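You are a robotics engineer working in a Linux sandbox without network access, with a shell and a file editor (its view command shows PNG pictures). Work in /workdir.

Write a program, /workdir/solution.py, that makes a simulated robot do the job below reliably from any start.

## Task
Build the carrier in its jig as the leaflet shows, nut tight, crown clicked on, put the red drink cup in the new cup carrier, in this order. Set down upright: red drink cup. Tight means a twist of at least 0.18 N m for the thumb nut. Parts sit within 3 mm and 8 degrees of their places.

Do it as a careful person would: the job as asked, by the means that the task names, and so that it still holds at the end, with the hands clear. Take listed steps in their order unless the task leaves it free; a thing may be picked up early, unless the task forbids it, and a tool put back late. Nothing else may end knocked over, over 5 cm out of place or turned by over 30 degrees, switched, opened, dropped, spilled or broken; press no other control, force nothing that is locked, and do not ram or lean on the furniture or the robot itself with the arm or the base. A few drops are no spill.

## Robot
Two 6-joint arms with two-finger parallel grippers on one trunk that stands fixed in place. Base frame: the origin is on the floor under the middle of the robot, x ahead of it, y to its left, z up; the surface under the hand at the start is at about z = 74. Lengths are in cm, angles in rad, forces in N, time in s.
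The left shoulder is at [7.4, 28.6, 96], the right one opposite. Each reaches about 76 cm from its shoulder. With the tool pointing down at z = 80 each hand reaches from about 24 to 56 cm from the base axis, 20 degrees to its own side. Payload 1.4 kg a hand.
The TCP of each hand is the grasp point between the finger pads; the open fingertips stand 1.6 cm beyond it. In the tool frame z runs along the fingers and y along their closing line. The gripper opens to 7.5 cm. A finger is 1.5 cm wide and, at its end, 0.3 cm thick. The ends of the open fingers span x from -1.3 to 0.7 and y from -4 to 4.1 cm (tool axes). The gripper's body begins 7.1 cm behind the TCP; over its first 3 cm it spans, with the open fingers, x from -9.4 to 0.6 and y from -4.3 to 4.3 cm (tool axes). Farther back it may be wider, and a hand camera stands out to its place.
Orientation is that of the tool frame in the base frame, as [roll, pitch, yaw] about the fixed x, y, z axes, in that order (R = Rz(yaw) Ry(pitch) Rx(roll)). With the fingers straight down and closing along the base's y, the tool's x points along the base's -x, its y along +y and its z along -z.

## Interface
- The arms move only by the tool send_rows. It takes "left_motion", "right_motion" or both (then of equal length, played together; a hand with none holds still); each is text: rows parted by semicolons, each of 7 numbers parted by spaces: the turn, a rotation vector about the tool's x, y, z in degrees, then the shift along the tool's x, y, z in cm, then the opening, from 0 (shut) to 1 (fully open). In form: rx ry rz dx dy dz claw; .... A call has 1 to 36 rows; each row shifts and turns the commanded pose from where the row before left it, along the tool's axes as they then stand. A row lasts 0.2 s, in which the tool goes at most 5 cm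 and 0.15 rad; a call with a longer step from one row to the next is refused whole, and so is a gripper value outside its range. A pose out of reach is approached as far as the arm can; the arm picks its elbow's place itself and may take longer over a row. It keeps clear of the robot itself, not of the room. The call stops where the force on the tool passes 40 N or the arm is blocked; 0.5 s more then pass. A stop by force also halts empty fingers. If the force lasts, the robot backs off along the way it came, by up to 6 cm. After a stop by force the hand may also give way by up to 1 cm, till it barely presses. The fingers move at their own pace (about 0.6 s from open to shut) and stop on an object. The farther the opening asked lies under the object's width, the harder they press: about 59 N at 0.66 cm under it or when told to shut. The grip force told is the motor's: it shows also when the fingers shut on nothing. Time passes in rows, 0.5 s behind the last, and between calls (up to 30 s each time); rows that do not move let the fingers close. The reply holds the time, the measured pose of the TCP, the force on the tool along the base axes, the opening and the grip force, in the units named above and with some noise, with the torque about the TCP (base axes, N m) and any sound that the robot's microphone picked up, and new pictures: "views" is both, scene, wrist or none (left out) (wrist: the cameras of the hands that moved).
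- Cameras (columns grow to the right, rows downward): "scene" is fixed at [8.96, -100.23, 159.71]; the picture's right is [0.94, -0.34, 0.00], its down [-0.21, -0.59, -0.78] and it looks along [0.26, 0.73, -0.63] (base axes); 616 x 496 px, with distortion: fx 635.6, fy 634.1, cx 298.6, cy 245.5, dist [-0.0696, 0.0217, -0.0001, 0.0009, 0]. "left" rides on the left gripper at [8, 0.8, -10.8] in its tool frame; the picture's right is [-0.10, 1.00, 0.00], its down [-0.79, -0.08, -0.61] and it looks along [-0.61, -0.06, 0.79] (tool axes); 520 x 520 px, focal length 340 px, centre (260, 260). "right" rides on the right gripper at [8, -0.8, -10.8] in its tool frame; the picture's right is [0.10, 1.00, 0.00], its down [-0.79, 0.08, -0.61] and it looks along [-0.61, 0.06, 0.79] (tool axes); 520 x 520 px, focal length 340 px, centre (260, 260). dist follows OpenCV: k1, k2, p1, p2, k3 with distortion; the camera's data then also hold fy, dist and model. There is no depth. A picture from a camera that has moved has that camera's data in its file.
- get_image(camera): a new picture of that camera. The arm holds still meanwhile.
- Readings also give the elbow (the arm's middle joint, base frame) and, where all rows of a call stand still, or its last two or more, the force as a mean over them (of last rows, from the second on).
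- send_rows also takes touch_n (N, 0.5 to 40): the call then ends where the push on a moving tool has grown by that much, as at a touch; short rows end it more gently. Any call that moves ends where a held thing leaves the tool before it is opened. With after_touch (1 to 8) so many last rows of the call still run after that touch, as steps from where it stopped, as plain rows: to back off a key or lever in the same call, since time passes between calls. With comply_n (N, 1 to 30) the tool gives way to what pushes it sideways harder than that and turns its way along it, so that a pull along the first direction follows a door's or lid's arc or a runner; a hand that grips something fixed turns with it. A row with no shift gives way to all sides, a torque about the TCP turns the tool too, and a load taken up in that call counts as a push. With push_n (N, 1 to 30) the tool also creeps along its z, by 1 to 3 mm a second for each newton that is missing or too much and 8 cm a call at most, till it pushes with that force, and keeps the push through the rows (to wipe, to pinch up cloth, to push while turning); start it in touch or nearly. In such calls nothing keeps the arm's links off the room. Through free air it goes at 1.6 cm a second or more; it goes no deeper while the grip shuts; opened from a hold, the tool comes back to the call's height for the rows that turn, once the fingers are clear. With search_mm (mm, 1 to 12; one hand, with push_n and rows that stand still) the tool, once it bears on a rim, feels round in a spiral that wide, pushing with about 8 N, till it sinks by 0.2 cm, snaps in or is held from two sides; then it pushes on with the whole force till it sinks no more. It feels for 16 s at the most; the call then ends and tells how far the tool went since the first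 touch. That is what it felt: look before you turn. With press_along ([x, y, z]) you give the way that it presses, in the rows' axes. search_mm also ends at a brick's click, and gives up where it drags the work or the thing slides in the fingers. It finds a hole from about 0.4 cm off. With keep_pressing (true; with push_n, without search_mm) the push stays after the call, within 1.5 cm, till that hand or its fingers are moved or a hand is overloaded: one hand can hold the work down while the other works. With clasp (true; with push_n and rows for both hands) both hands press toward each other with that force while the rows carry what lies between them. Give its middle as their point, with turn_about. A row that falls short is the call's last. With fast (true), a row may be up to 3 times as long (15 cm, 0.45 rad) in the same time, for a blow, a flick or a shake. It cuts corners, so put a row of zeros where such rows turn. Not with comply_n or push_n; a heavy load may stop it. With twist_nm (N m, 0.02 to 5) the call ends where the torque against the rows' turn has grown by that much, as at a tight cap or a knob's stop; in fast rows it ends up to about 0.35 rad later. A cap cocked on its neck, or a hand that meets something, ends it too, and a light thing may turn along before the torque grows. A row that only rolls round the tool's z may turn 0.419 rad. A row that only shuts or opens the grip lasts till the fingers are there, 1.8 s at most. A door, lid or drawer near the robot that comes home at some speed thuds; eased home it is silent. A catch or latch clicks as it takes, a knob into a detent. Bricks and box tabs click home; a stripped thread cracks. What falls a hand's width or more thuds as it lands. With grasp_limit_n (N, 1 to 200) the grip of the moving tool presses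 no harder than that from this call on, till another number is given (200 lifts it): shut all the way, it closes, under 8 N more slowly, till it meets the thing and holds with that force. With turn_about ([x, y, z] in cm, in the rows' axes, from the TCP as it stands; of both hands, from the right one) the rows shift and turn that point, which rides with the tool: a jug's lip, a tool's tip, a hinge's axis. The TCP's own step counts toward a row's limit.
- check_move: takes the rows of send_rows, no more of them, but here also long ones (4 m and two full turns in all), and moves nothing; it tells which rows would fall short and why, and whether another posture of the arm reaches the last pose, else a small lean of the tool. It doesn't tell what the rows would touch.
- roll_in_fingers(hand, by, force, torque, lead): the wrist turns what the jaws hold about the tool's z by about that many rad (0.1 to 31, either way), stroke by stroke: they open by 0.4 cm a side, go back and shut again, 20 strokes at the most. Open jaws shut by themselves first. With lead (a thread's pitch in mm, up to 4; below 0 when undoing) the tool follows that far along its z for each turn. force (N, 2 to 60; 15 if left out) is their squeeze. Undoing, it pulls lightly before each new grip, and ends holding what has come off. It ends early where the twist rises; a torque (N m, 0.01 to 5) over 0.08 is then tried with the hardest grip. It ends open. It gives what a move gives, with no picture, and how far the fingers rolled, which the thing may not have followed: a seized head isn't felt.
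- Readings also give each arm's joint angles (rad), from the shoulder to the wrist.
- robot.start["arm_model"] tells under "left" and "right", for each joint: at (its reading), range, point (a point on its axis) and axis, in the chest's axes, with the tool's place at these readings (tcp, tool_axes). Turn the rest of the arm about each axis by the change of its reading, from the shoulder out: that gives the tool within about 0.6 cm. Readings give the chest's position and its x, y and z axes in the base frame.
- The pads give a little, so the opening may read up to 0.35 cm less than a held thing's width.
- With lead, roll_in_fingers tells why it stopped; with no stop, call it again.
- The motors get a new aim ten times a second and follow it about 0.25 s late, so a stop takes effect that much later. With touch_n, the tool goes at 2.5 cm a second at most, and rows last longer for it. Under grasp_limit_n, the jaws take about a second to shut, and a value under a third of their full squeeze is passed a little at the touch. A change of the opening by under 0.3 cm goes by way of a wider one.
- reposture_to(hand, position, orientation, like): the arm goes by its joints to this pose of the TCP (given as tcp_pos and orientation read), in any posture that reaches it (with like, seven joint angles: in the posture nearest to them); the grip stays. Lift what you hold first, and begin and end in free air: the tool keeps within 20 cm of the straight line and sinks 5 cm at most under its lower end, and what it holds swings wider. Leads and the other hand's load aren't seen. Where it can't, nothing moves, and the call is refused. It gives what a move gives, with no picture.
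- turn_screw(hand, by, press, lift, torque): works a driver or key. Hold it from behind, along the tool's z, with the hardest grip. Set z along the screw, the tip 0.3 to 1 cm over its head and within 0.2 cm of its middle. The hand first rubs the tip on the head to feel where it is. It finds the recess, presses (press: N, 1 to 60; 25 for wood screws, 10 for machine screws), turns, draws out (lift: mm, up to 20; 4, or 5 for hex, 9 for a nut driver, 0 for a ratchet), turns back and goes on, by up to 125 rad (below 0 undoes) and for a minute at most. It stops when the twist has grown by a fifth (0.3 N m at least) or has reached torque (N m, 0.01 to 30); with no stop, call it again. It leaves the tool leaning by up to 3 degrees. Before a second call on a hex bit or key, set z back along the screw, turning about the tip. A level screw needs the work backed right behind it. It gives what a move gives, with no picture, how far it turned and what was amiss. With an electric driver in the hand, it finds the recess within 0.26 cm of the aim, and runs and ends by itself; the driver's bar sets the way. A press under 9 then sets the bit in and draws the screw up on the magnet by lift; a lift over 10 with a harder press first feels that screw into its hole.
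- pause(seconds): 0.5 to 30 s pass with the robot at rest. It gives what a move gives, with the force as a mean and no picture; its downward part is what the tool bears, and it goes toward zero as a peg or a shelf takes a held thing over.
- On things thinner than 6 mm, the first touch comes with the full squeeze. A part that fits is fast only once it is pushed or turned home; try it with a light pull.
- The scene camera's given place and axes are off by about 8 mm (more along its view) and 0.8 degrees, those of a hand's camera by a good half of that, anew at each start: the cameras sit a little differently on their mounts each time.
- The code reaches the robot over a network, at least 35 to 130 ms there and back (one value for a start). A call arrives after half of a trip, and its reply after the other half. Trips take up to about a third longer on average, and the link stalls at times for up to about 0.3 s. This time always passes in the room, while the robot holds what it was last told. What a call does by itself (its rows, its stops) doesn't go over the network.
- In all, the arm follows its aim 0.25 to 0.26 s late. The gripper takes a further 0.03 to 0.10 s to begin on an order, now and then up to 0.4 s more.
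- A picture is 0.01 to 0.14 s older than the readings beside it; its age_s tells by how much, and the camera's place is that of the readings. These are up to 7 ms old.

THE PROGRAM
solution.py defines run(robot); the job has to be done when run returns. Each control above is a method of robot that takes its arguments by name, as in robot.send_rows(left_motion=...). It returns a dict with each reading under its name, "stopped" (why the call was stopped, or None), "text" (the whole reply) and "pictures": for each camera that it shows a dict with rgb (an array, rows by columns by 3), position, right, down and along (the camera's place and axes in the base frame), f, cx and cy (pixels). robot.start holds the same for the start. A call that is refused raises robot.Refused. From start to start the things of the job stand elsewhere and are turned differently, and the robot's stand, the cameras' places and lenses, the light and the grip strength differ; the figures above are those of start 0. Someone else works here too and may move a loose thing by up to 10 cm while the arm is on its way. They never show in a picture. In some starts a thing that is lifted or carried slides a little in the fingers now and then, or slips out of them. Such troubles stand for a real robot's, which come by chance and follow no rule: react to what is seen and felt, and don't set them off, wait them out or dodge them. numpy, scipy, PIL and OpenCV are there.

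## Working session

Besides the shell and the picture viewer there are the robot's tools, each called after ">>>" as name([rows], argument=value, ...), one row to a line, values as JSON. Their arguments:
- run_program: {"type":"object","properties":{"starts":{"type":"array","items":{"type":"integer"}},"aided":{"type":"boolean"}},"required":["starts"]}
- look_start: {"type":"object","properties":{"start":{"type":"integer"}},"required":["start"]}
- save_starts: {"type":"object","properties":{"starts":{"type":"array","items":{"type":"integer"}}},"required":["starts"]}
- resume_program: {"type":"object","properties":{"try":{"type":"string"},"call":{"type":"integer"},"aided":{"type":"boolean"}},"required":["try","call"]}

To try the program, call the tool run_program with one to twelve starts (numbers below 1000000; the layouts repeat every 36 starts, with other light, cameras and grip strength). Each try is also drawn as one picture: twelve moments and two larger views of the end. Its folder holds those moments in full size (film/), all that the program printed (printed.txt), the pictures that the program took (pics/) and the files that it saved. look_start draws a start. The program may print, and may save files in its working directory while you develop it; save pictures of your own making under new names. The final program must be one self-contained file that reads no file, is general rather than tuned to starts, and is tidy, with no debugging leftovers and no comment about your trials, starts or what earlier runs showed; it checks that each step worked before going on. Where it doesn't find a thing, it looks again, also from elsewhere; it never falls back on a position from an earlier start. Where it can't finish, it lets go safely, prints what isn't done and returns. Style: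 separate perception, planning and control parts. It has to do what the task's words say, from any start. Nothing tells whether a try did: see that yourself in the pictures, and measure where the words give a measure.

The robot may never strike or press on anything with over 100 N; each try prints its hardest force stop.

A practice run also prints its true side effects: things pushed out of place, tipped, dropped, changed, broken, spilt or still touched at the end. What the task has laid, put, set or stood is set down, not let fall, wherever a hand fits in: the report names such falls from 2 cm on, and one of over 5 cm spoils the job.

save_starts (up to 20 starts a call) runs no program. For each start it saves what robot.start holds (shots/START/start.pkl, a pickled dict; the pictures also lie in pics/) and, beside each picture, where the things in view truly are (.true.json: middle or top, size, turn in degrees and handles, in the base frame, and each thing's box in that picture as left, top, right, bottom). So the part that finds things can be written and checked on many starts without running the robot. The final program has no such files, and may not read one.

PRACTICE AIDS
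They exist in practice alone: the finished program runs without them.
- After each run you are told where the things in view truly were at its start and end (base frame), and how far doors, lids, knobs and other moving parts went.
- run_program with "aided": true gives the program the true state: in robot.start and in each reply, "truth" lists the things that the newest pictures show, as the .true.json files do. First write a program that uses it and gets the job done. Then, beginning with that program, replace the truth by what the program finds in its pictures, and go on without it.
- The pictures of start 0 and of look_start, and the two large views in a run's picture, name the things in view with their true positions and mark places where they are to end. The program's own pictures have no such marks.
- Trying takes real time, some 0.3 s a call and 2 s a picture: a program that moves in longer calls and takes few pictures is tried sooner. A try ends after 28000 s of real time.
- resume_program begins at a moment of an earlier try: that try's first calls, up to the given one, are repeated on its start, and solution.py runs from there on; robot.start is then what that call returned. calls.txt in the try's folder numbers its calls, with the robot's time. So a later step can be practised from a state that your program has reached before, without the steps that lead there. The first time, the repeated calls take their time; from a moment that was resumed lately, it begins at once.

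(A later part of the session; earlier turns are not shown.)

```bash
cd /workdir; wc -l src/*; cat src/00* src/10_geometry.py src/20_parts.py 2>/dev/null
```

```text
   188 src/10_geometry.py
   207 src/20_parts.py
   240 src/30_vision.py
   185 src/40_estimate.py
   314 src/45_sight.py
   321 src/50_plan.py
   167 src/60_arm.py
   491 src/70_job.py
  2113 total
import contextlib
import itertools
from dataclasses import dataclass

import cv2
import numpy as np
from scipy.spatial.transform import Rotation

# ======================================================================================
# Geometry (cm, rad; a pose is a 4 x 4 matrix)
# ======================================================================================

HANDS = ("left", "right")
X, Y, Z = np.eye(3)
DEG = np.pi / 180
DOWN = np.diag([-1.0, 1.0, -1.0])
DECK_FRONT, DECK_TOP, DECK_BOTTOM = 16.0, 85.1, 81.7


def skew(v):
    return np.array([[0, -v[2], v[1]], [v[2], 0, -v[0]], [-v[1], v[0], 0]])


def rot(v):
    """Rotation matrix of a rotation vector."""
    angle = np.sqrt(v[0] * v[0] + v[1] * v[1] + v[2] * v[2])
    if angle < 1e-12:
        return np.eye(3)
    k = skew(np.asarray(v) / angle)
    return np.eye(3) + np.sin(angle) * k + (1 - np.cos(angle)) * k @ k


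def rotvec(matrix):
    return Rotation.from_matrix(matrix[..., :3, :3]).as_rotvec()


def pose(position=(0, 0, 0), turn=None):
    result = np.eye(4)
    result[:3, 3] = position
    if turn is not None:
        result[:3, :3] = turn
    return result


def inverse(t):
    return pose(-t[:3, :3].T @ t[:3, 3], t[:3, :3].T)


def apply(t, points):
    """Points moved by a pose; by a stack of poses, a stack of them."""
    return np.asarray(points) @ np.swapaxes(t[..., :3, :3], -1, -2) + (t[:3, 3] if t.ndim == 2 else t[:, None, :3, 3])


def shifted(t, shift):
    result = t.copy()
    result[..., :3, 3] += shift
    return result


def spun(t, angle):
    """The pose turned about its own z."""
    return t @ pose(turn=rot(angle * Z))


def nudged(t, twist):
    """The pose turned about its own origin by twist[:3] and shifted by twist[3:]."""
    return pose(t[:3, 3] + twist[3:], rot(twist[:3]) @ t[:3, :3])


def twist_between(a, b):
    return np.r_[rotvec(b[:3, :3] @ a[:3, :3].T), b[:3, 3] - a[:3, 3]]


def unit(v):
    return v / np.maximum(np.linalg.norm(v, axis=-1, keepdims=True), 1e-9)


def heading(t):
    return np.arctan2(t[1, 0], t[0, 0])


def lean(t):
    """Angle between a pose's z and the vertical."""
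    return np.arccos(np.clip(t[2, 2], -1, 1))


def wrap(angle, period=2 * np.pi):
    return (angle + period / 2) % period - period / 2


def gap(a, b):
    """Level distance between two poses."""
    return np.hypot(*(a[:2, 3] - b[:2, 3]))


def pointing(yaw, pitch=0.0):
    """Tool axes: fingers down, swung toward the heading yaw by pitch."""
    return rot(yaw * Z) @ rot(-pitch * Y) @ DOWN


def behind_deck(eyes, rays, margin):
    """Whether the robot's own deck is in the way of rays that go down from these points."""
    return (eyes[..., 0] - DECK_FRONT - margin) * rays[..., 2] > (eyes[..., 2] - DECK_TOP).clip(0) * rays[..., 0]


class Kinematics:
    """One arm: a turntable, three parallel hinges, then the wrist's yaw and roll."""

    JOINTS = [0, 1, 3, 4, 5, 6]
    SQUARE = np.array([0, 0, np.pi / 2, np.pi / 2, np.pi / 2, 0])
    BALLS = np.array([(9.4, 0, -10.8, 1.3), (0, 0, 0, 3.6), (-7.7, 3.8, -6.6, 3.3), (-7.7, -3.8, -6.6, 3.3),
                      (-2.2, 2.5, -5, 4.8), (-2.2, -2.5, -5, 4.8)])

    def __init__(self, start, hand):
        model, chest = start["arm_model"][hand], np.array(start["chest position"])
        self.zero = np.array(model["at"])[self.JOINTS]
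        self.low, self.high = np.array(model["range"])[self.JOINTS].T
        self.points = np.array(model["point"])[self.JOINTS] + chest
        self.axes = unit(np.array(model["axis"])[self.JOINTS])
        self.twists = [np.vstack([np.c_[skew(axis), np.cross(point, axis)], np.zeros(4)])
                       for axis, point in zip(self.axes, self.points)]
        axes = Rotation.from_matrix(np.array(model["tool_axes"]).T).as_matrix()
        self.tool = pose(model["tcp"] + chest, axes)
        tool, axes, points = self.chain(self.SQUARE)
        self.base = points[0] * [1, 1, 0]
        self.signs = np.sign([axes[0, 2], 1, 1, 1, axes[4, 0], axes[5, 2]])
        wrist = np.array([points[5, 0], points[5, 1], points[4, 2]])
        self.wrist = apply(inverse(tool), wrist)
        plane = lambda v: v[0] + 1j * v[2]
        self.shoulder = plane(points[1] - self.base)
        self.upper, self.fore = plane(points[2] - points[1]), plane(points[3] - points[2])
        self.neck = plane(wrist - points[3])

    def links(self, q):
        """How each link is moved, from the turntable out, at one set of joint angles or a stack of them."""
        moves = [np.eye(4)]
        for twist, angle in zip(self.twists, np.moveaxis(q - self.zero, -1, 0)[..., None, None]):
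            moves.append(moves[-1] @ (np.eye(4) + np.sin(angle) * twist + (1 - np.cos(angle)) * (twist @ twist)))
        return moves[1:]

    def forward(self, q):
        return self.links(q)[-1] @ self.tool

    def chain(self, q):
        """The tool's pose, and the direction and a point of each joint's axis."""
        moves = self.links(q)
        return (moves[-1] @ self.tool, np.array([move[:3, :3] @ axis for move, axis in zip(moves, self.axes)]),
                np.array([apply(move, point) for move, point in zip(moves, self.points)]))

    def jacobian(self, q, point=None):
        """Turn and shift (of the TCP, or of a point that rides with it) per joint angle."""
        tool, axes, points = self.chain(q)
        point = tool[:3, 3] if point is None else point
        return np.vstack([axes.T, np.cross(axes, point - points).T])

    def solve(self, poses):
        """Joint angles for one pose or a stack of them; nan where it is too far."""
        turn = poses[..., :3, :3]
        wrist = poses[..., :3, 3] + turn @ self.wrist - self.base
        swing = np.arctan2(wrist[..., 1], wrist[..., 0])
        cos, sin = np.cos(swing)[..., None], np.sin(swing)[..., None]
        turn = turn @ DOWN
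        ahead, across = cos * turn[..., 0, :] + sin * turn[..., 1, :], cos * turn[..., 1, :] - sin * turn[..., 0, :]
        pitch = np.arctan2(ahead[..., 2], turn[..., 2, 2])
        yaw = -np.arcsin(np.clip(across[..., 2], -1, 1))
        roll = np.arctan2(across[..., 0], across[..., 1])
        span = np.hypot(wrist[..., 0], wrist[..., 1]) + 1j * wrist[..., 2]
        span = span - self.shoulder - self.neck * np.exp(-1j * pitch)
        a, b = abs(self.upper), abs(self.fore)
        with np.errstate(invalid="ignore"):
            bend = np.arccos((abs(span) ** 2 - a * a - b * b) / (2 * a * b))
            elbow = bend + np.angle(self.fore / self.upper)
            shoulder = -np.angle(span / (self.upper + self.fore * np.exp(-1j * elbow)))
        angles = np.stack([swing, shoulder, elbow, pitch - shoulder - elbow, yaw, roll], -1)
        return self.SQUARE + angles * self.signs

    def room(self, q):
        """Angle left to the nearest joint limit; a stretched elbow counts as a limit."""
        low = np.maximum(self.low, [-1.7, -1.0, 0.36, -9, 0.6, -9])
        high = np.minimum(self.high, [1.7, 9, 2.7, 9, 2.54, 9])
        return np.nan_to_num(np.minimum(q - low, high - q).min(-1), nan=-1.0)

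    def body_gap(self, tools):
        """How far the gripper stays from the robot's own deck and this arm's pedestal."""
        balls = apply(tools, self.BALLS[:, :3])
        deck = np.hypot((balls[..., 0] - DECK_FRONT).clip(0), balls[..., 2] - balls[..., 2].clip(DECK_BOTTOM, DECK_TOP))
        pedestal = np.linalg.norm((balls - self.base)[..., :2], axis=-1) - 5.7 + np.maximum(balls[..., 2] - 103, 0)
        return (np.minimum(deck, pedestal) - self.BALLS[:, 3]).min(-1)


# ======================================================================================
# What the parts and the gripper look like
# ======================================================================================

TABLE = 74.0


class Outline:
    """A convex level contour: points on it, their outward normals, and bounding lines."""

    def __init__(self, points, normals, at, radius=None, corners=()):
        self.points, self.normals, self.at, self.radius = points + at, normals, np.array(at, float), radius
        self.corners = corners
        angles = np.arange(24) * 15 * DEG
        self.sides = np.c_[np.cos(angles), np.sin(angles)]
        self.reach = (self.points @ self.sides.T).max(0)


def circle(radius, at=(0, 0)):
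    count = int(np.clip(radius * 20, 20, 72))
    angles = (np.arange(count) + 0.5) * 2 * np.pi / count
    normals = np.c_[np.cos(angles), np.sin(angles)]
    return Outline(radius * normals, normals, at, radius)


def box(length, width, at=(0, 0), corner=0.0):
    points, normals = [], []
    for normal, half, side in (((1, 0), length / 2, width), ((0, 1), width / 2, length)):
        count = int(np.clip(side * 4, 3, 22))
        along = ((np.arange(count) + 0.5) / count - 0.5) * (side - 2 * corner)
        row = half * np.array(normal) + along[:, None] * normal[::-1]
        points += [row, -row]
        normals += [np.tile(normal, (count, 1)), -np.tile(normal, (count, 1))]
    corners = [] if corner else [np.array(signs) * (length, width) / 2 for signs in itertools.product((-1, 1), repeat=2)]
    return Outline(np.vstack(points), np.vstack(normals).astype(float), at, corners=corners)


def cut_circle(radius, width):
    """A circle with two flats that face along x."""
    arcs, flats = circle(radius), box(width, 2 * np.sqrt(radius ** 2 - width ** 2 / 4))
    on_arc, on_flat = abs(arcs.points[:, 0]) < width / 2, flats.normals[:, 0] != 0
    return Outline(np.vstack([arcs.points[on_arc], flats.points[on_flat]]),
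                   np.vstack([arcs.normals[on_arc], flats.normals[on_flat]]), (0, 0))


@dataclass
class Solid:
    """An outline drawn up from one height to another, growing by flare on the way.

    tone tells how its inside differs from what surrounds it in a picture."""
    outline: Outline
    bottom: float
    top: float
    tone: str = None
    holes: tuple = ()
    flare: float = 0.0
    creases: bool = True
    weight: float = 1.0
    clear: bool = False

    def __post_init__(self):
        slope = self.flare / (self.top - self.bottom)
        sides = np.c_[self.outline.sides, np.full(len(self.outline.sides), -slope)]
        self.slope = slope
        self.normals = np.vstack([sides, Z, -Z])
        self.offsets = np.r_[self.outline.reach - slope * self.bottom, self.top, -self.bottom]

    def depth(self, points):
        """How far points lie inside it (below zero: outside)."""
        depth = (self.offsets - points @ self.normals.T).min(-1)
        for hole in self.holes:
            depth = np.minimum(depth, -(hole.offsets - points @ hole.normals.T)[..., :-2].min(-1)
                               + 9 * (points[..., 2] < hole.bottom - 1e-3))
        return depth

    def span(self, points, rays, margin):
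        """Where the lines from points along rays enter and leave it."""
        left, rate = self.offsets + margin - points @ self.normals.T, rays @ self.normals.T
        at = left / np.where(abs(rate) < 1e-9, 1e-9, rate)
        return np.where(rate < 0, at, 0).max(1), np.where(rate >= 0, at, 1e3).min(1)

    def hides(self, points, eye):
        rays = unit(eye - points)
        enter, leave = self.span(points, rays, -0.05)
        length = leave - enter
        for hole in self.holes:
            hole_enter, hole_leave = hole.span(points, rays, 0.03)
            length -= np.maximum(np.minimum(leave, hole_leave) - np.maximum(enter, hole_enter), 0)
        return length > 0.03

    def contours(self, eye):
        """Its edges as seen from eye: (points, tangents, outward directions, tone, weight)."""
        outline, found = self.outline, []
        for z, up in ((self.bottom, -1), (self.top, 1)):
            points, tangents, side = self.rim(z)
            cap_shows, side_shows = (eye[2] - z) * up > 0, ((eye - points) * side).sum(1) > 0
            profile, crease = side_shows != cap_shows, side_shows & cap_shows & self.creases
            out = side + up * Z
            found.append((points[profile], tangents[profile], out[profile], self.tone, 1.0))
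            found.append((points[crease], tangents[crease], out[crease], "any", 0.4))
            for hole in self.holes:
                if cap_shows and hole.bottom <= z <= hole.top and hole.tone:
                    points, tangents, side = hole.rim(z)
                    keep = np.ones(len(points), bool)
                    for other in self.holes:
                        keep &= (other is hole) | (other.depth(points - up * 0.2 * Z) < -0.05)
                    found.append((points[keep], tangents[keep], side[keep], hole.tone, -0.7))
        count = int(np.clip((self.top - self.bottom) * 3.5, 0, 10))
        rises = (np.arange(count) + 0.5) / max(count, 1) * (self.top - self.bottom)
        for corner in outline.corners:
            faces = np.sign(corner) * (eye[:2] - outline.at - corner) > 0
            if faces[0] != faces[1]:
                points = np.r_[outline.at + corner, self.bottom] + rises[:, None] * Z
                out = np.r_[np.sign(corner), 0]
                found.append((points, np.tile(Z, (count, 1)), np.tile(out, (count, 1)), self.tone, 1.0))
        if outline.radius:
            toward = eye[:2] - outline.at
            cosine = (outline.radius + self.slope * (eye[2] - self.bottom)) / max(np.hypot(*toward), 1e-6)
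            for sign in (-1, 1) if abs(cosine) < 0.97 else ():
                out = rot((np.arctan2(toward[1], toward[0]) + sign * np.arccos(cosine)) * Z) @ X
                tangent = Z + self.slope * out
                points = np.r_[outline.at, self.bottom] + outline.radius * out + rises[:, None] * tangent
                found.append((points, np.tile(tangent, (count, 1)), np.tile(out, (count, 1)), self.tone, 1.0))
        return [(*contour[:4], contour[4] * self.weight) for contour in found if self.tone]

    def rim(self, z):
        outline, count = self.outline, len(self.outline.points)
        points = np.c_[outline.points + outline.normals * self.slope * (z - self.bottom), np.full(count, z)]
        tangents = np.c_[-outline.normals[:, 1], outline.normals[:, 0], np.zeros(count)]
        return points, tangents, np.c_[outline.normals, np.full(count, -self.slope)]


@dataclass
class Shape:
    """A part, with its origin in the middle of its underside. Turned by period it looks the same.

    One that may topple has a waist: the height at which it is held across. Reversible, it has no top side."""
    solids: list
    radius: float
    height: float
    period: float = 0.0
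    colour: str = None
    waist: float = None
    reversible: bool = False

    def __post_init__(self):
        self.points = np.vstack([solid.rim(z)[0][::3] for solid in self.solids for z in (solid.bottom, solid.top)])

    @property
    def flat(self):
        """The jig and the boards, on which other things lie."""
        return self.radius > 7


SHAPES = {
    "jig": Shape([Solid(box(15.02, 15.02, corner=1.0), 0.15, 1.5, "blue", (
        Solid(circle(5.2), 1.2, 1.5, "dark"), Solid(box(2.4, 1.05, (6.3, 0)), 1.2, 1.5)))],
        7.5, 1.5, np.pi / 2, "blue"),
    "sole board": Shape([Solid(box(24, 26, corner=0.8), 0, 1.2, "dark", creases=False)], 13, 1.2, np.pi),
    "crown board": Shape([Solid(box(24, 15, corner=0.8), 0, 1.2, "dark", creases=False)], 10, 1.2, np.pi),
    "sole": Shape([Solid(circle(5.03), 0.15, 0.4, "brown"),
                   Solid(box(1.57, 2.16), 0.4, 2.63, "any", weight=0.6),
                   Solid(circle(0.4), 2.65, 5.0, "any", creases=False),
                   Solid(box(0.7, 0.8, (5.35, 0)), 0.2, 0.4, "any", creases=False, weight=0.7),
                   Solid(box(0.96, 0.8, (6.15, 0)), 0.2, 2.33, "any", weight=0.6)], 5.0, 5.1, 2 * np.pi, "brown"),
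    "ballast": Shape([Solid(cut_circle(4.32, 5.22), 0.05, 0.95, "any", (
        Solid(circle(0.855, (0, 2.62)), 0, 1.0, "any"), Solid(circle(0.855, (0, -2.62)), 0, 1.0, "any"),
        Solid(box(1.74, 2.34), 0, 1.0, "any")))], 4.3, 1.0, np.pi),
    "magnet": Shape([Solid(circle(0.79), 0.1, 1.91, "red", creases=False)], 0.8, 2.0, 0, "red", 1.0, True),
    "shell": Shape([Solid(circle(5.355), 0.1, 4.0, "light", (
        Solid(circle(4.96), 2.5, 4.0, "any"), Solid(circle(4.96), 0, 2.25))),
        Solid(circle(4.96), 2.25, 2.54, "none", (Solid(circle(0.44), 2.25, 2.54, "dark"),), creases=False)], 5.36, 4.0),
    "washer": Shape([Solid(circle(1.6), 0.06, 0.34, "green", (Solid(circle(0.47), 0, 0.4, "any"),), creases=False)],
                    1.6, 0.4, colour="green"),
    "nut": Shape([Solid(circle(0.79), 0, 0.58, "any", (Solid(circle(0.46), 0, 0.5, "any"),), weight=0.8),
                  Solid(circle(1.365), 0.58, 1.56, "gold", (Solid(circle(0.44), 0.6, 1.6, "any"),), creases=False)],
                 1.35, 1.6, 0, "gold", 1.05),
    "crown": Shape([Solid(circle(4.89), 0.1, 1.42, "light"),
                    Solid(circle(4.13), 1.42, 3.6, "any", (Solid(circle(3.0), 2.6, 3.6, "any", flare=0.78),), flare=-0.1),
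                    Solid(circle(3.0), 2.4, 2.6, "any", creases=False, weight=0.6)], 4.89, 3.6),
    "cup": Shape([Solid(circle(2.85), 0.25, 6.0, "dark", flare=0.5, creases=False),
                  Solid(circle(4.12), 8.09, 8.15, "dark", (Solid(circle(3.6), 8, 9),), creases=False, weight=0.7),
                  Solid(circle(3.5), 6.0, 8.1, None, (Solid(circle(3.4), 6.0, 8.1, flare=0.25),), flare=0.35, clear=True)],
                 3.85, 8.2, colour="red"),
}

# The right hand's camera and the contours of its fingers, in tool axes; the left hand is its mirror image.
# A contour runs from the finger's outer base over its tip to its inner base; y counts from the pad.
CAMERA = pose((7.97, -0.78, -10.77), Rotation.from_matrix(np.array(
    [[0.0975, 0.9952, 0.0], [-0.7869, 0.0772, -0.6122], [-0.6093, 0.0596, 0.7907]]).T).as_matrix())
FINGERS = np.array([
    [(0.57, -2.31, -4.89), (0.54, -0.71, -0.99), (0.43, -0.26, 1.95), (0.46, 0.04, 1.75),
     (-0.57, 0.04, 1.75), (-1.96, 0.01, 0.42), (-4.43, -0.13, -2.67)],
    [(0.61, 2.51, -5.24), (0.57, 0.80, -1.0), (0.41, 0.41, 1.99), (0.48, 0.06, 1.71),
     (-0.56, 0.05, 1.68), (-1.96, 0.05, 0.07), (-4.34, 0.19, -2.75)]])
FULL_OPENING = 7.5


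def camera_mount(hand):
    return CAMERA if hand == "right" else np.diag([1, -1, 1, 1]) @ CAMERA @ np.diag([-1, 1, 1, 1])


def finger_contours(hand, width):
    contours = FINGERS + np.array([-1, 1])[:, None, None] * width / 2 * Y
    return contours if hand == "right" else contours * [1, -1, 1]
```

```bash
cd /workdir; cat src/30_vision.py src/40_estimate.py
```

```text
# ======================================================================================
# Perception: pictures, and fitting a shape's edges to them
# ======================================================================================

def sample(image, at):
    at = at.astype(np.float32)
    return cv2.remap(image, at[..., 0], at[..., 1], cv2.INTER_LINEAR, borderMode=cv2.BORDER_REPLICATE)


def ramp(value, low, high):
    return np.clip((value - low) / (high - low), 0, 1)


class Picture:
    """A hand camera's picture, white-balanced on the grey gripper that it always shows."""

    def __init__(self, data, hand, width):
        self.hand, self.width, self.rgb = hand, width, data["rgb"]
        self.focal, self.centre = data["f"], np.array([data["cx"], data["cy"]]) - 0.5
        rgb = self.rgb.astype(np.float32)
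        self.colours = cv2.GaussianBlur(rgb, (0, 0), 0.7)
        grey = np.median(cv2.blur(rgb[-80:-10, 130:-130], (7, 7)).reshape(-1, 3), 0) + 1
        balanced = cv2.GaussianBlur(rgb, (0, 0), 1.0) * (grey[1] / grey)
        logs = np.log(balanced + 8)
        self.red, self.blue = logs[..., 0] - logs[..., 1], logs[..., 2] - logs[..., 1]
        self.light = np.log(self.colours.mean(2) + 15)
        self.grain = np.percentile(np.linalg.norm(np.diff(cv2.blur(self.colours, (1, 3)), axis=1), axis=2), 40)
        self.tones, self.fields = {}, {}
        self.free = np.ones(rgb.shape[:2], np.uint8)

    def project(self, camera, points):
        local = (points - camera[:3, 3]) @ camera[:3, :3]
        return local[..., :2] / np.maximum(local[..., 2:], 0.5) * self.focal + self.centre

    def on_level(self, camera, pixel, z):
        """The point at height z that shows at a pixel; None above the horizon."""
        ray = camera[:3, :3] @ np.r_[(pixel - self.centre) / self.focal, 1]
        return camera[:3, 3] + ray * (z - camera[2, 3]) / ray[2] if ray[2] < -0.2 else None

    def mask_gripper(self, mount):
        hidden = np.zeros_like(self.free)
        for finger in finger_contours(self.hand, self.width):
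            pad = finger[3, 1]
            root = [(0.55, pad, -1.0), (0.6, pad, -7.0), (-6.0, pad, -5.0), finger[0] * [1, 1.12, 1.3]]
            for points in (np.vstack([finger[1:6], root[:1]]), np.vstack([finger[[0, 1, 5, 6]], root])):
                cv2.fillConvexPoly(hidden, cv2.convexHull(self.project(mount, points).astype(np.int32)), 1)
        hidden[int(self.project(mount, np.array([-4.4, 0, -2.9]))[1]):] = 1
        self.free = 1 - cv2.dilate(hidden, np.ones((7, 7), np.uint8))
        self.free[:4] = self.free[:, :4] = self.free[:, -4:] = 0

    def mask_deck(self, camera):
        pixels = np.indices(self.free.shape)[::-1].transpose(1, 2, 0)
        rays = np.dstack([(pixels - self.centre) / self.focal, np.ones(self.free.shape)]) @ camera[:3, :3].T
        self.free[behind_deck(camera[:3, 3], rays, 0.35)] = 0

    def shows(self, pixels):
        index = np.clip(np.round(pixels), 0, len(self.free) - 1).astype(int)
        return self.free[index[..., 1], index[..., 0]] > 0

    def tone(self, name):
        """A map that is high inside a thing of that tone; a step of one is a clear edge."""
        if name not in self.tones:
            red, blue = self.red, self.blue
            self.tones[name] = {
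                "blue": lambda: ramp(blue - red, 0.25, 0.6),
                "green": lambda: ramp(np.minimum(-red, -blue), 0.15, 0.5),
                "red": lambda: ramp(red + np.minimum(blue + 0.3, 0), 0.3, 0.8),
                "brown": lambda: ramp(np.minimum(2 * red, -blue), 0.08, 0.27) * ramp(red - blue, 1.0, 0.8),
                "gold": lambda: ramp(-blue, 0.3, 0.75) * ramp(red, -0.15, 0.0) * ramp(red + blue, -0.1, -0.4),
                "dark": lambda: -5 * self.light,
                "light": lambda: 7 * self.light,
                "any": lambda: 7 * self.light,
            }[name]().astype(np.float32)
        return self.tones[name]

    def field(self, name):
        """The direction in which a tone falls, near clear edges, spread over a few pixels."""
        if name not in self.fields:
            smooth = cv2.GaussianBlur(self.tone(name), (0, 0), 1.5)
            slope = np.dstack([cv2.Sobel(smooth, cv2.CV_32F, *order) for order in ((1, 0), (0, 1))]) / -8
            self.fields[name] = slope / np.sqrt((slope ** 2).sum(2, keepdims=True) + 0.06 ** 2) * self.free[..., None]
        return self.fields[name]

    def blobs(self, name):
        """Middle and area of each patch of a colour."""
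        mask = ((self.tone(name) > 0.6) & (self.free > 0)).astype(np.uint8)
        count, _, stats, middles = cv2.connectedComponentsWithStats(mask)
        return [(middles[i], stats[i, cv2.CC_STAT_AREA]) for i in range(1, count)]


class Edges:
    """Points on the edges that a camera should see of something, and how they lie in its picture.

    A weight below zero marks the rim of a hole."""

    def __init__(self, picture, camera, contours, place, blockers=(), masked=True):
        contours = [c for c in contours if len(c[0]) and c[3] != "none"]
        points = apply(place, np.vstack([c[0] for c in contours]))
        tangents, outward = (np.vstack([c[i] for c in contours]) @ place[:3, :3].T for i in (1, 2))
        tones, weights = (np.concatenate([[c[i]] * len(c[0]) for c in contours]) for i in (3, 4))
        pixels = picture.project(camera, points)
        along = unit(picture.project(camera, points + 0.01 * tangents) - pixels)
        normals = np.c_[along[:, 1], -along[:, 0]]
        normals *= np.where(((picture.project(camera, points + 0.01 * outward) - pixels) * normals).sum(1) < 0, -1, 1)[:, None]
        keep = picture.shows(pixels) if masked else (abs(pixels - picture.centre) < picture.centre - 4).all(1)
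        for shape, where in blockers:
            local = inverse(where)
            ahead, eye = apply(local, points), apply(local, camera[:3, 3])
            for solid in shape.solids:
                keep &= solid.clear or ~solid.hides(ahead, eye)
        self.picture, self.camera, self.origin = picture, camera, place[:3, 3]
        self.share = abs(weights[keep]).sum() / abs(weights).sum()
        self.points, self.pixels, self.normals = points[keep], pixels[keep], normals[keep]
        self.tones, self.weights, self.outer = tones[keep], abs(weights[keep]), weights[keep] > 0.5

    def join(self, others, origin):
        for name in ("points", "pixels", "normals", "tones", "weights", "outer"):
            setattr(self, name, np.concatenate([getattr(edges, name) for edges in [self, *others]]))
        self.origin = origin
        return self

    def slopes(self):
        """Pixels along each normal per turn and shift of the thing, and per blur that swells it."""
        local = apply(inverse(self.camera), self.points)
        pull = np.c_[self.normals, -(self.normals * local[:, :2]).sum(1) / local[:, 2]] / local[:, 2:]
        pull = self.picture.focal * pull @ self.camera[:3, :3].T
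        return np.c_[np.cross(self.points - self.origin, pull), pull, self.outer]

    def scan(self, shifts, limit=70):
        """How well the picture agrees with the edges, for each of many shifts in space."""
        pick = np.unique(np.linspace(0, len(self.points) - 1, limit).astype(int))
        moved = (self.points[pick, None] + shifts).astype(np.float32)
        pixels, total = self.picture.project(self.camera.astype(np.float32), moved), 0
        for tone in set(self.tones[pick]):
            rows = self.tones[pick] == tone
            field = sample(self.picture.field(tone), pixels[rows])
            normals = self.normals[pick][rows].astype(np.float32)
            agree = field[..., 0] * normals[:, :1] + field[..., 1] * normals[:, 1:]
            agree = agree * agree * agree
            total = total + self.weights[pick][rows] @ (abs(agree) if tone == "any" else np.maximum(agree, -0.2))
        return total / self.weights[pick].sum()

    def measure(self, reach):
        """Distance along each normal to the likeliest edge in the picture, and how clear that is."""
        steps = np.arange(-np.ceil(reach) - 2.5, np.ceil(reach) + 2.6, 0.5)
        line = self.pixels[:, None] + steps[:, None] * self.normals[:, None]
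        aside = np.c_[-self.normals[:, 1], self.normals[:, 0]][:, None]
        left, middle, right = (sample(self.picture.colours, line + k * aside) for k in (-1.2, 0, 1.2))
        profile = (left + middle + right) / 3
        rise = np.linalg.norm(profile[:, 5:-3] - profile[:, 3:-5], axis=2)
        slant = np.linalg.norm(left - right, axis=2)[:, 4:-4] / 2.4
        clear = rise ** 2 / (rise ** 2 + (1.5 + 2.5 * self.picture.grain) ** 2 + 3 * slant ** 2)
        for tone in set(self.tones) - {"any"}:
            rows = self.tones == tone
            values = sample(self.picture.tone(tone), line[rows])
            clear[rows] *= ramp(values[:, :-8] - values[:, 8:], 0, 0.5)
        clear[:, 1:-1] *= (rise[:, 1:-1] >= rise[:, 2:]) & (rise[:, 1:-1] >= rise[:, :-2])
        clear[:, [0, -1]] = 0
        steps = steps[4:-4]
        best = np.clip((clear * (rise + 5) ** 0.4 * np.exp(-(steps / reach) ** 2)).argmax(1), 1, len(steps) - 2)
        rows = np.arange(len(best))
        before, peak, after = (rise[rows, best + k] for k in (-1, 0, 1))
        fine = np.clip(0.5 * (before - after) / np.minimum(before - 2 * peak + after, -1e-6), -1, 1)
        return steps[best] + 0.5 * fine, clear[rows, best]


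@dataclass
class Fit:
    """A fitted twist, as a multiple of the prior's root, with what is left of the prior's spread."""
    steps: np.ndarray
    spread: np.ndarray
    twist: np.ndarray
    support: float
    share: float

    @property
    def surprise(self):
        return self.steps @ self.steps

    @property
    def merit(self):
        return self.support + 0.2 * self.share - 0.005 * self.surprise


def fit_edges(edges_at, root):
    """Find the twist that lays edges_at(twist) on the picture; root is a root of its prior covariance."""
    edges = edges_at(np.zeros(6))
    if len(edges.points) < 8:
        return None
    sight = edges.points.mean(0) - edges.camera[:3, 3]
    across = np.linalg.svd(sight[None])[2][1:]
    pixel = np.linalg.norm(sight) / edges.picture.focal
    pull = across @ np.c_[-skew(edges.points.mean(0) - edges.origin), np.eye(3)] @ root
    spread = pull @ pull.T + (0.3 * pixel) ** 2 * np.eye(2)
    gain = pull.T @ np.linalg.inv(spread)
    slopes = edges.slopes()[:, :6] @ root
    reach = np.clip(2.5 + 2 * np.sqrt((slopes @ (np.eye(6) - gain @ pull) * slopes).sum(1).mean()), 3, 14)
    extent, starts = min(3.5 * np.sqrt(np.linalg.eigvalsh(spread)[-1]), 3.0), [np.zeros(2)]
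    if extent > 3 * pixel:
        line = np.linspace(-extent, extent, min(int(extent / pixel) * 2 + 1, 41))
        grid = np.array(np.meshgrid(line, line)).reshape(2, -1).T
        score, starts = edges.scan(grid @ across) - 0.008 * (grid @ np.linalg.inv(spread) * grid).sum(1), []
        floor = score.max() - 0.25
        while len(starts) < 3 and score.max() > floor:
            starts.append(grid[score.argmax()])
            score[np.linalg.norm(grid - starts[-1], axis=1) < 4.5 * pixel] = -9
    best = None
    for start in starts:
        fit = refine(edges_at, root, np.r_[gain @ start, 0], reach)
        if fit and (best is None or fit.merit > best.merit):
            best = fit
        if best and best.support > 0.88:
            break
    return best


def refine(edges_at, root, steps, reach):
    """Gauss-Newton with a narrowing search. The seventh step is how much blur swells the thing."""
    scale = np.block([[root, np.zeros((6, 1))], [np.zeros((1, 6)), 0.25]])
    while True:
        edges = edges_at(root @ steps[:6])
        if len(edges.points) < 8:
            return None
        offsets, clear = edges.measure(reach)
        slopes = edges.slopes() @ scale
        wanted = offsets + slopes[:, :6] @ steps[:6]
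        trust = edges.weights * clear * min(1, 60 / len(offsets)) / max(0.4, reach / 8) ** 2
        for width in (reach, reach / 2, reach / 3):
            weights = trust / (1 + ((wanted - slopes @ steps) / width) ** 2) ** 2
            information = np.eye(7) + slopes.T @ (slopes * weights[:, None])
            steps = np.linalg.solve(information, slopes.T @ (weights * wanted))
        if reach < 2.3:
            break
        reach = max(0.7 * reach, 2.0)
    fits = (abs(wanted - slopes @ steps) < 1.1) * ramp(clear, 0.1, 0.5)
    weights = edges.weights ** 2
    return Fit(steps[:6], np.linalg.inv(information)[:6, :6], root @ steps[:6],
               fits @ weights / weights.sum(), edges.share)


# ======================================================================================
# Perception: one Kalman filter for the arms' errors and the places of all things
# ======================================================================================

@dataclass(eq=False)
class Thing:
    """pose is in the base frame, or in the tool frame while a hand holds the thing."""
    name: str
    shape: Shape
    slots: slice
    pose: np.ndarray = None
    holder: str = None
    sightings: int = 0
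    misses: int = 0
    built: bool = False
    last: np.ndarray = None

    @property
    def kind(self):
        return self.name.rstrip(" 12")


class Estimate:
    """The joints read a little wrong: by an offset, by their play, and by an error that wanders."""

    OFFSET, PLAY, WANDER, BASE, MOUNT = slice(0, 6), slice(6, 12), slice(12, 18), slice(18, 21), slice(21, 27)
    WANDER_SIZE = 0.13 * DEG
    ARM_SPREAD = np.r_[np.array([1.2, 1.5, 2, 2.5, 2.5, 2.5]) * DEG, [0.08 * DEG] * 6, [WANDER_SIZE] * 6,
                       1.2, 1.2, 0.8, [0.4 * DEG] * 3, 0.4, 0.3, 0.5]
    NAMES = ("jig", "sole board", "crown board", "sole", "shell", "ballast", "crown", "cup",
             "magnet 1", "magnet 2", "washer", "nut")

    def __init__(self, start):
        size = len(self.ARM_SPREAD)
        self.kinematics = {hand: Kinematics(start, hand) for hand in HANDS}
        self.slots = {hand: np.arange(size) + i * size for i, hand in enumerate(HANDS)}
        self.errors = {hand: np.zeros(size) for hand in HANDS}
        self.joints = {hand: self.kinematics[hand].zero for hand in HANDS}
        self.side = {hand: np.zeros(6) for hand in HANDS}
        self.things = {}
        for i, name in enumerate(self.NAMES):
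            first = 2 * size + 6 * i
            self.things[name] = Thing(name, SHAPES[name.rstrip(" 12")], slice(first, first + 6))
        self.covariance = np.diag(np.r_[self.ARM_SPREAD, self.ARM_SPREAD, np.ones(6 * len(self.NAMES))] ** 2)
        for hand in HANDS:
            self.errors[hand][self.PLAY] = -np.array([0.1, 0.05, 0.05, 0.05, 0.1, 0.1]) * DEG

    def __getitem__(self, name):
        return self.things[name]

    def known(self):
        return [thing for thing in self.things.values() if thing.pose is not None]

    def load(self, hand):
        return next((thing for thing in self.known() if thing.holder == hand), None)

    # ---- the arms

    def moved(self, hand, joints):
        travel = joints - self.joints[hand]
        self.joints[hand] = joints
        self.side[hand] = np.clip(self.side[hand] + travel / (0.12 * DEG), -1, 1)
        kept = np.exp(-(abs(travel) + 0.3 * abs(travel).max()) / (8 * DEG) - 0.01)
        slots = self.slots[hand][self.WANDER]
        self.errors[hand][self.WANDER] *= kept
        self.covariance[slots] *= kept[:, None]
        self.covariance[:, slots] *= kept
        self.covariance[slots, slots] += (1 - kept ** 2) * self.WANDER_SIZE ** 2
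        slots = self.slots[hand][self.OFFSET]
        self.covariance[slots, slots] += abs(travel).mean() * (0.1 * DEG) ** 2

    def joint_error(self, hand):
        errors = self.errors[hand]
        return errors[self.OFFSET] + errors[self.PLAY] * self.side[hand] + errors[self.WANDER]

    def tool(self, hand, joints=None):
        """Where the tool truly is at these readings (left out: the newest)."""
        joints = self.joints[hand] if joints is None else joints
        return shifted(self.kinematics[hand].forward(joints + self.joint_error(hand)), self.errors[hand][self.BASE])

    def readings(self, hand, tools):
        """What the joints read when the tool truly has this pose (or these poses)."""
        return self.kinematics[hand].solve(shifted(tools, -self.errors[hand][self.BASE])) - self.joint_error(hand)

    def mount(self, hand):
        return nudged(camera_mount(hand), self.errors[hand][self.MOUNT])

    def camera(self, hand):
        return self.tool(hand) @ self.mount(hand)

    def place(self, thing):
        return self.tool(thing.holder) @ thing.pose if thing.holder else thing.pose

    # ---- how the filter's errors turn and shift a point

    def tool_rows(self, hand, point):
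        rows, slots = np.zeros((6, len(self.covariance))), self.slots[hand]
        joints = self.kinematics[hand].jacobian(self.joints[hand] + self.joint_error(hand),
                                                point - self.errors[hand][self.BASE])
        rows[:, slots[self.OFFSET]] = rows[:, slots[self.WANDER]] = joints
        rows[:, slots[self.PLAY]] = joints * self.side[hand]
        rows[3:, slots[self.BASE]] = np.eye(3)
        return rows

    def camera_rows(self, hand, point):
        rows, turn = self.tool_rows(hand, point), self.tool(hand)[:3, :3]
        lever = skew(point - self.camera(hand)[:3, 3])
        rows[:, self.slots[hand][self.MOUNT]] = np.block([[turn, np.zeros((3, 3))], [-lever @ turn, turn]])
        return rows

    def thing_rows(self, thing):
        if thing.holder:
            rows = self.tool_rows(thing.holder, self.place(thing)[:3, 3])
            rows[:, thing.slots] = np.kron(np.eye(2), self.tool(thing.holder)[:3, :3])
        else:
            rows = np.zeros((6, len(self.covariance)))
            rows[:, thing.slots] = np.eye(6)
        return rows

    def doubt(self, rows):
        return rows @ self.covariance @ rows.T

    # ---- updates

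    def correct(self, change):
        self.covariance = (self.covariance + self.covariance.T) / 2
        for hand in HANDS:
            self.errors[hand] += change[self.slots[hand]]
        for thing in self.known():
            thing.pose = nudged(thing.pose, change[thing.slots])

    def absorb(self, rows, root, fit):
        gain = np.linalg.solve(root, rows @ self.covariance).T
        self.covariance -= gain @ (np.eye(6) - fit.spread) @ gain.T
        self.correct(gain @ fit.steps)

    def impose(self, rows, change, spread, wary=True):
        """Take in that rows @ errors = change, give or take spread, unless that is far-fetched."""
        total = self.doubt(rows) + np.diag(np.square(spread))
        if wary and change @ np.linalg.solve(total, change) > 16 + 2 * len(change):
            return False
        gain = np.linalg.solve(total, rows @ self.covariance).T
        self.covariance -= gain @ total @ gain.T
        self.correct(gain @ change)
        return True

    def set(self, thing, place, spread):
        """Begin anew with a thing."""
        thing.pose, thing.holder, thing.sightings, thing.misses = place, None, 0, 0
        self.covariance[thing.slots] = self.covariance[:, thing.slots] = 0
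        self.loosen(thing, spread)

    def forget(self, thing):
        thing.last, thing.pose, thing.holder, thing.built = self.place(thing), None, None, False

    def loosen(self, thing, spread):
        self.covariance[thing.slots, thing.slots] += np.diag(np.square(spread))

    def jostle(self, sideways, turn):
        """What is built may have shifted and turned in the jig, all as one."""
        ways = np.zeros((len(self.covariance), 3))
        for thing in self.known():
            if thing.built:
                ways[thing.slots, 0] = turn * np.r_[Z, np.cross(Z, thing.pose[:3, 3] - self["sole"].pose[:3, 3])]
                ways[thing.slots][3:5, 1:] = sideways * np.eye(2)
        self.covariance += ways @ ways.T

    def relative_rows(self, thing, base):
        lever = np.eye(6)
        lever[3:, :3] = -skew(self.place(thing)[:3, 3] - base.pose[:3, 3])
        return self.thing_rows(thing) - lever @ self.thing_rows(base)

    def hand_over(self, thing, holder):
        """From now on the thing rides with that hand, or with None stays where it is."""
        place, rows = self.place(thing), self.thing_rows(thing)
        if holder:
            tool = self.tool(holder)
            rows = np.kron(np.eye(2), tool[:3, :3].T) @ (rows - self.tool_rows(holder, place[:3, 3]))
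            place = inverse(tool) @ place
        change = np.eye(len(self.covariance))
        change[thing.slots] = rows
        self.covariance = change @ self.covariance @ change.T
        thing.pose, thing.holder = place, holder
```

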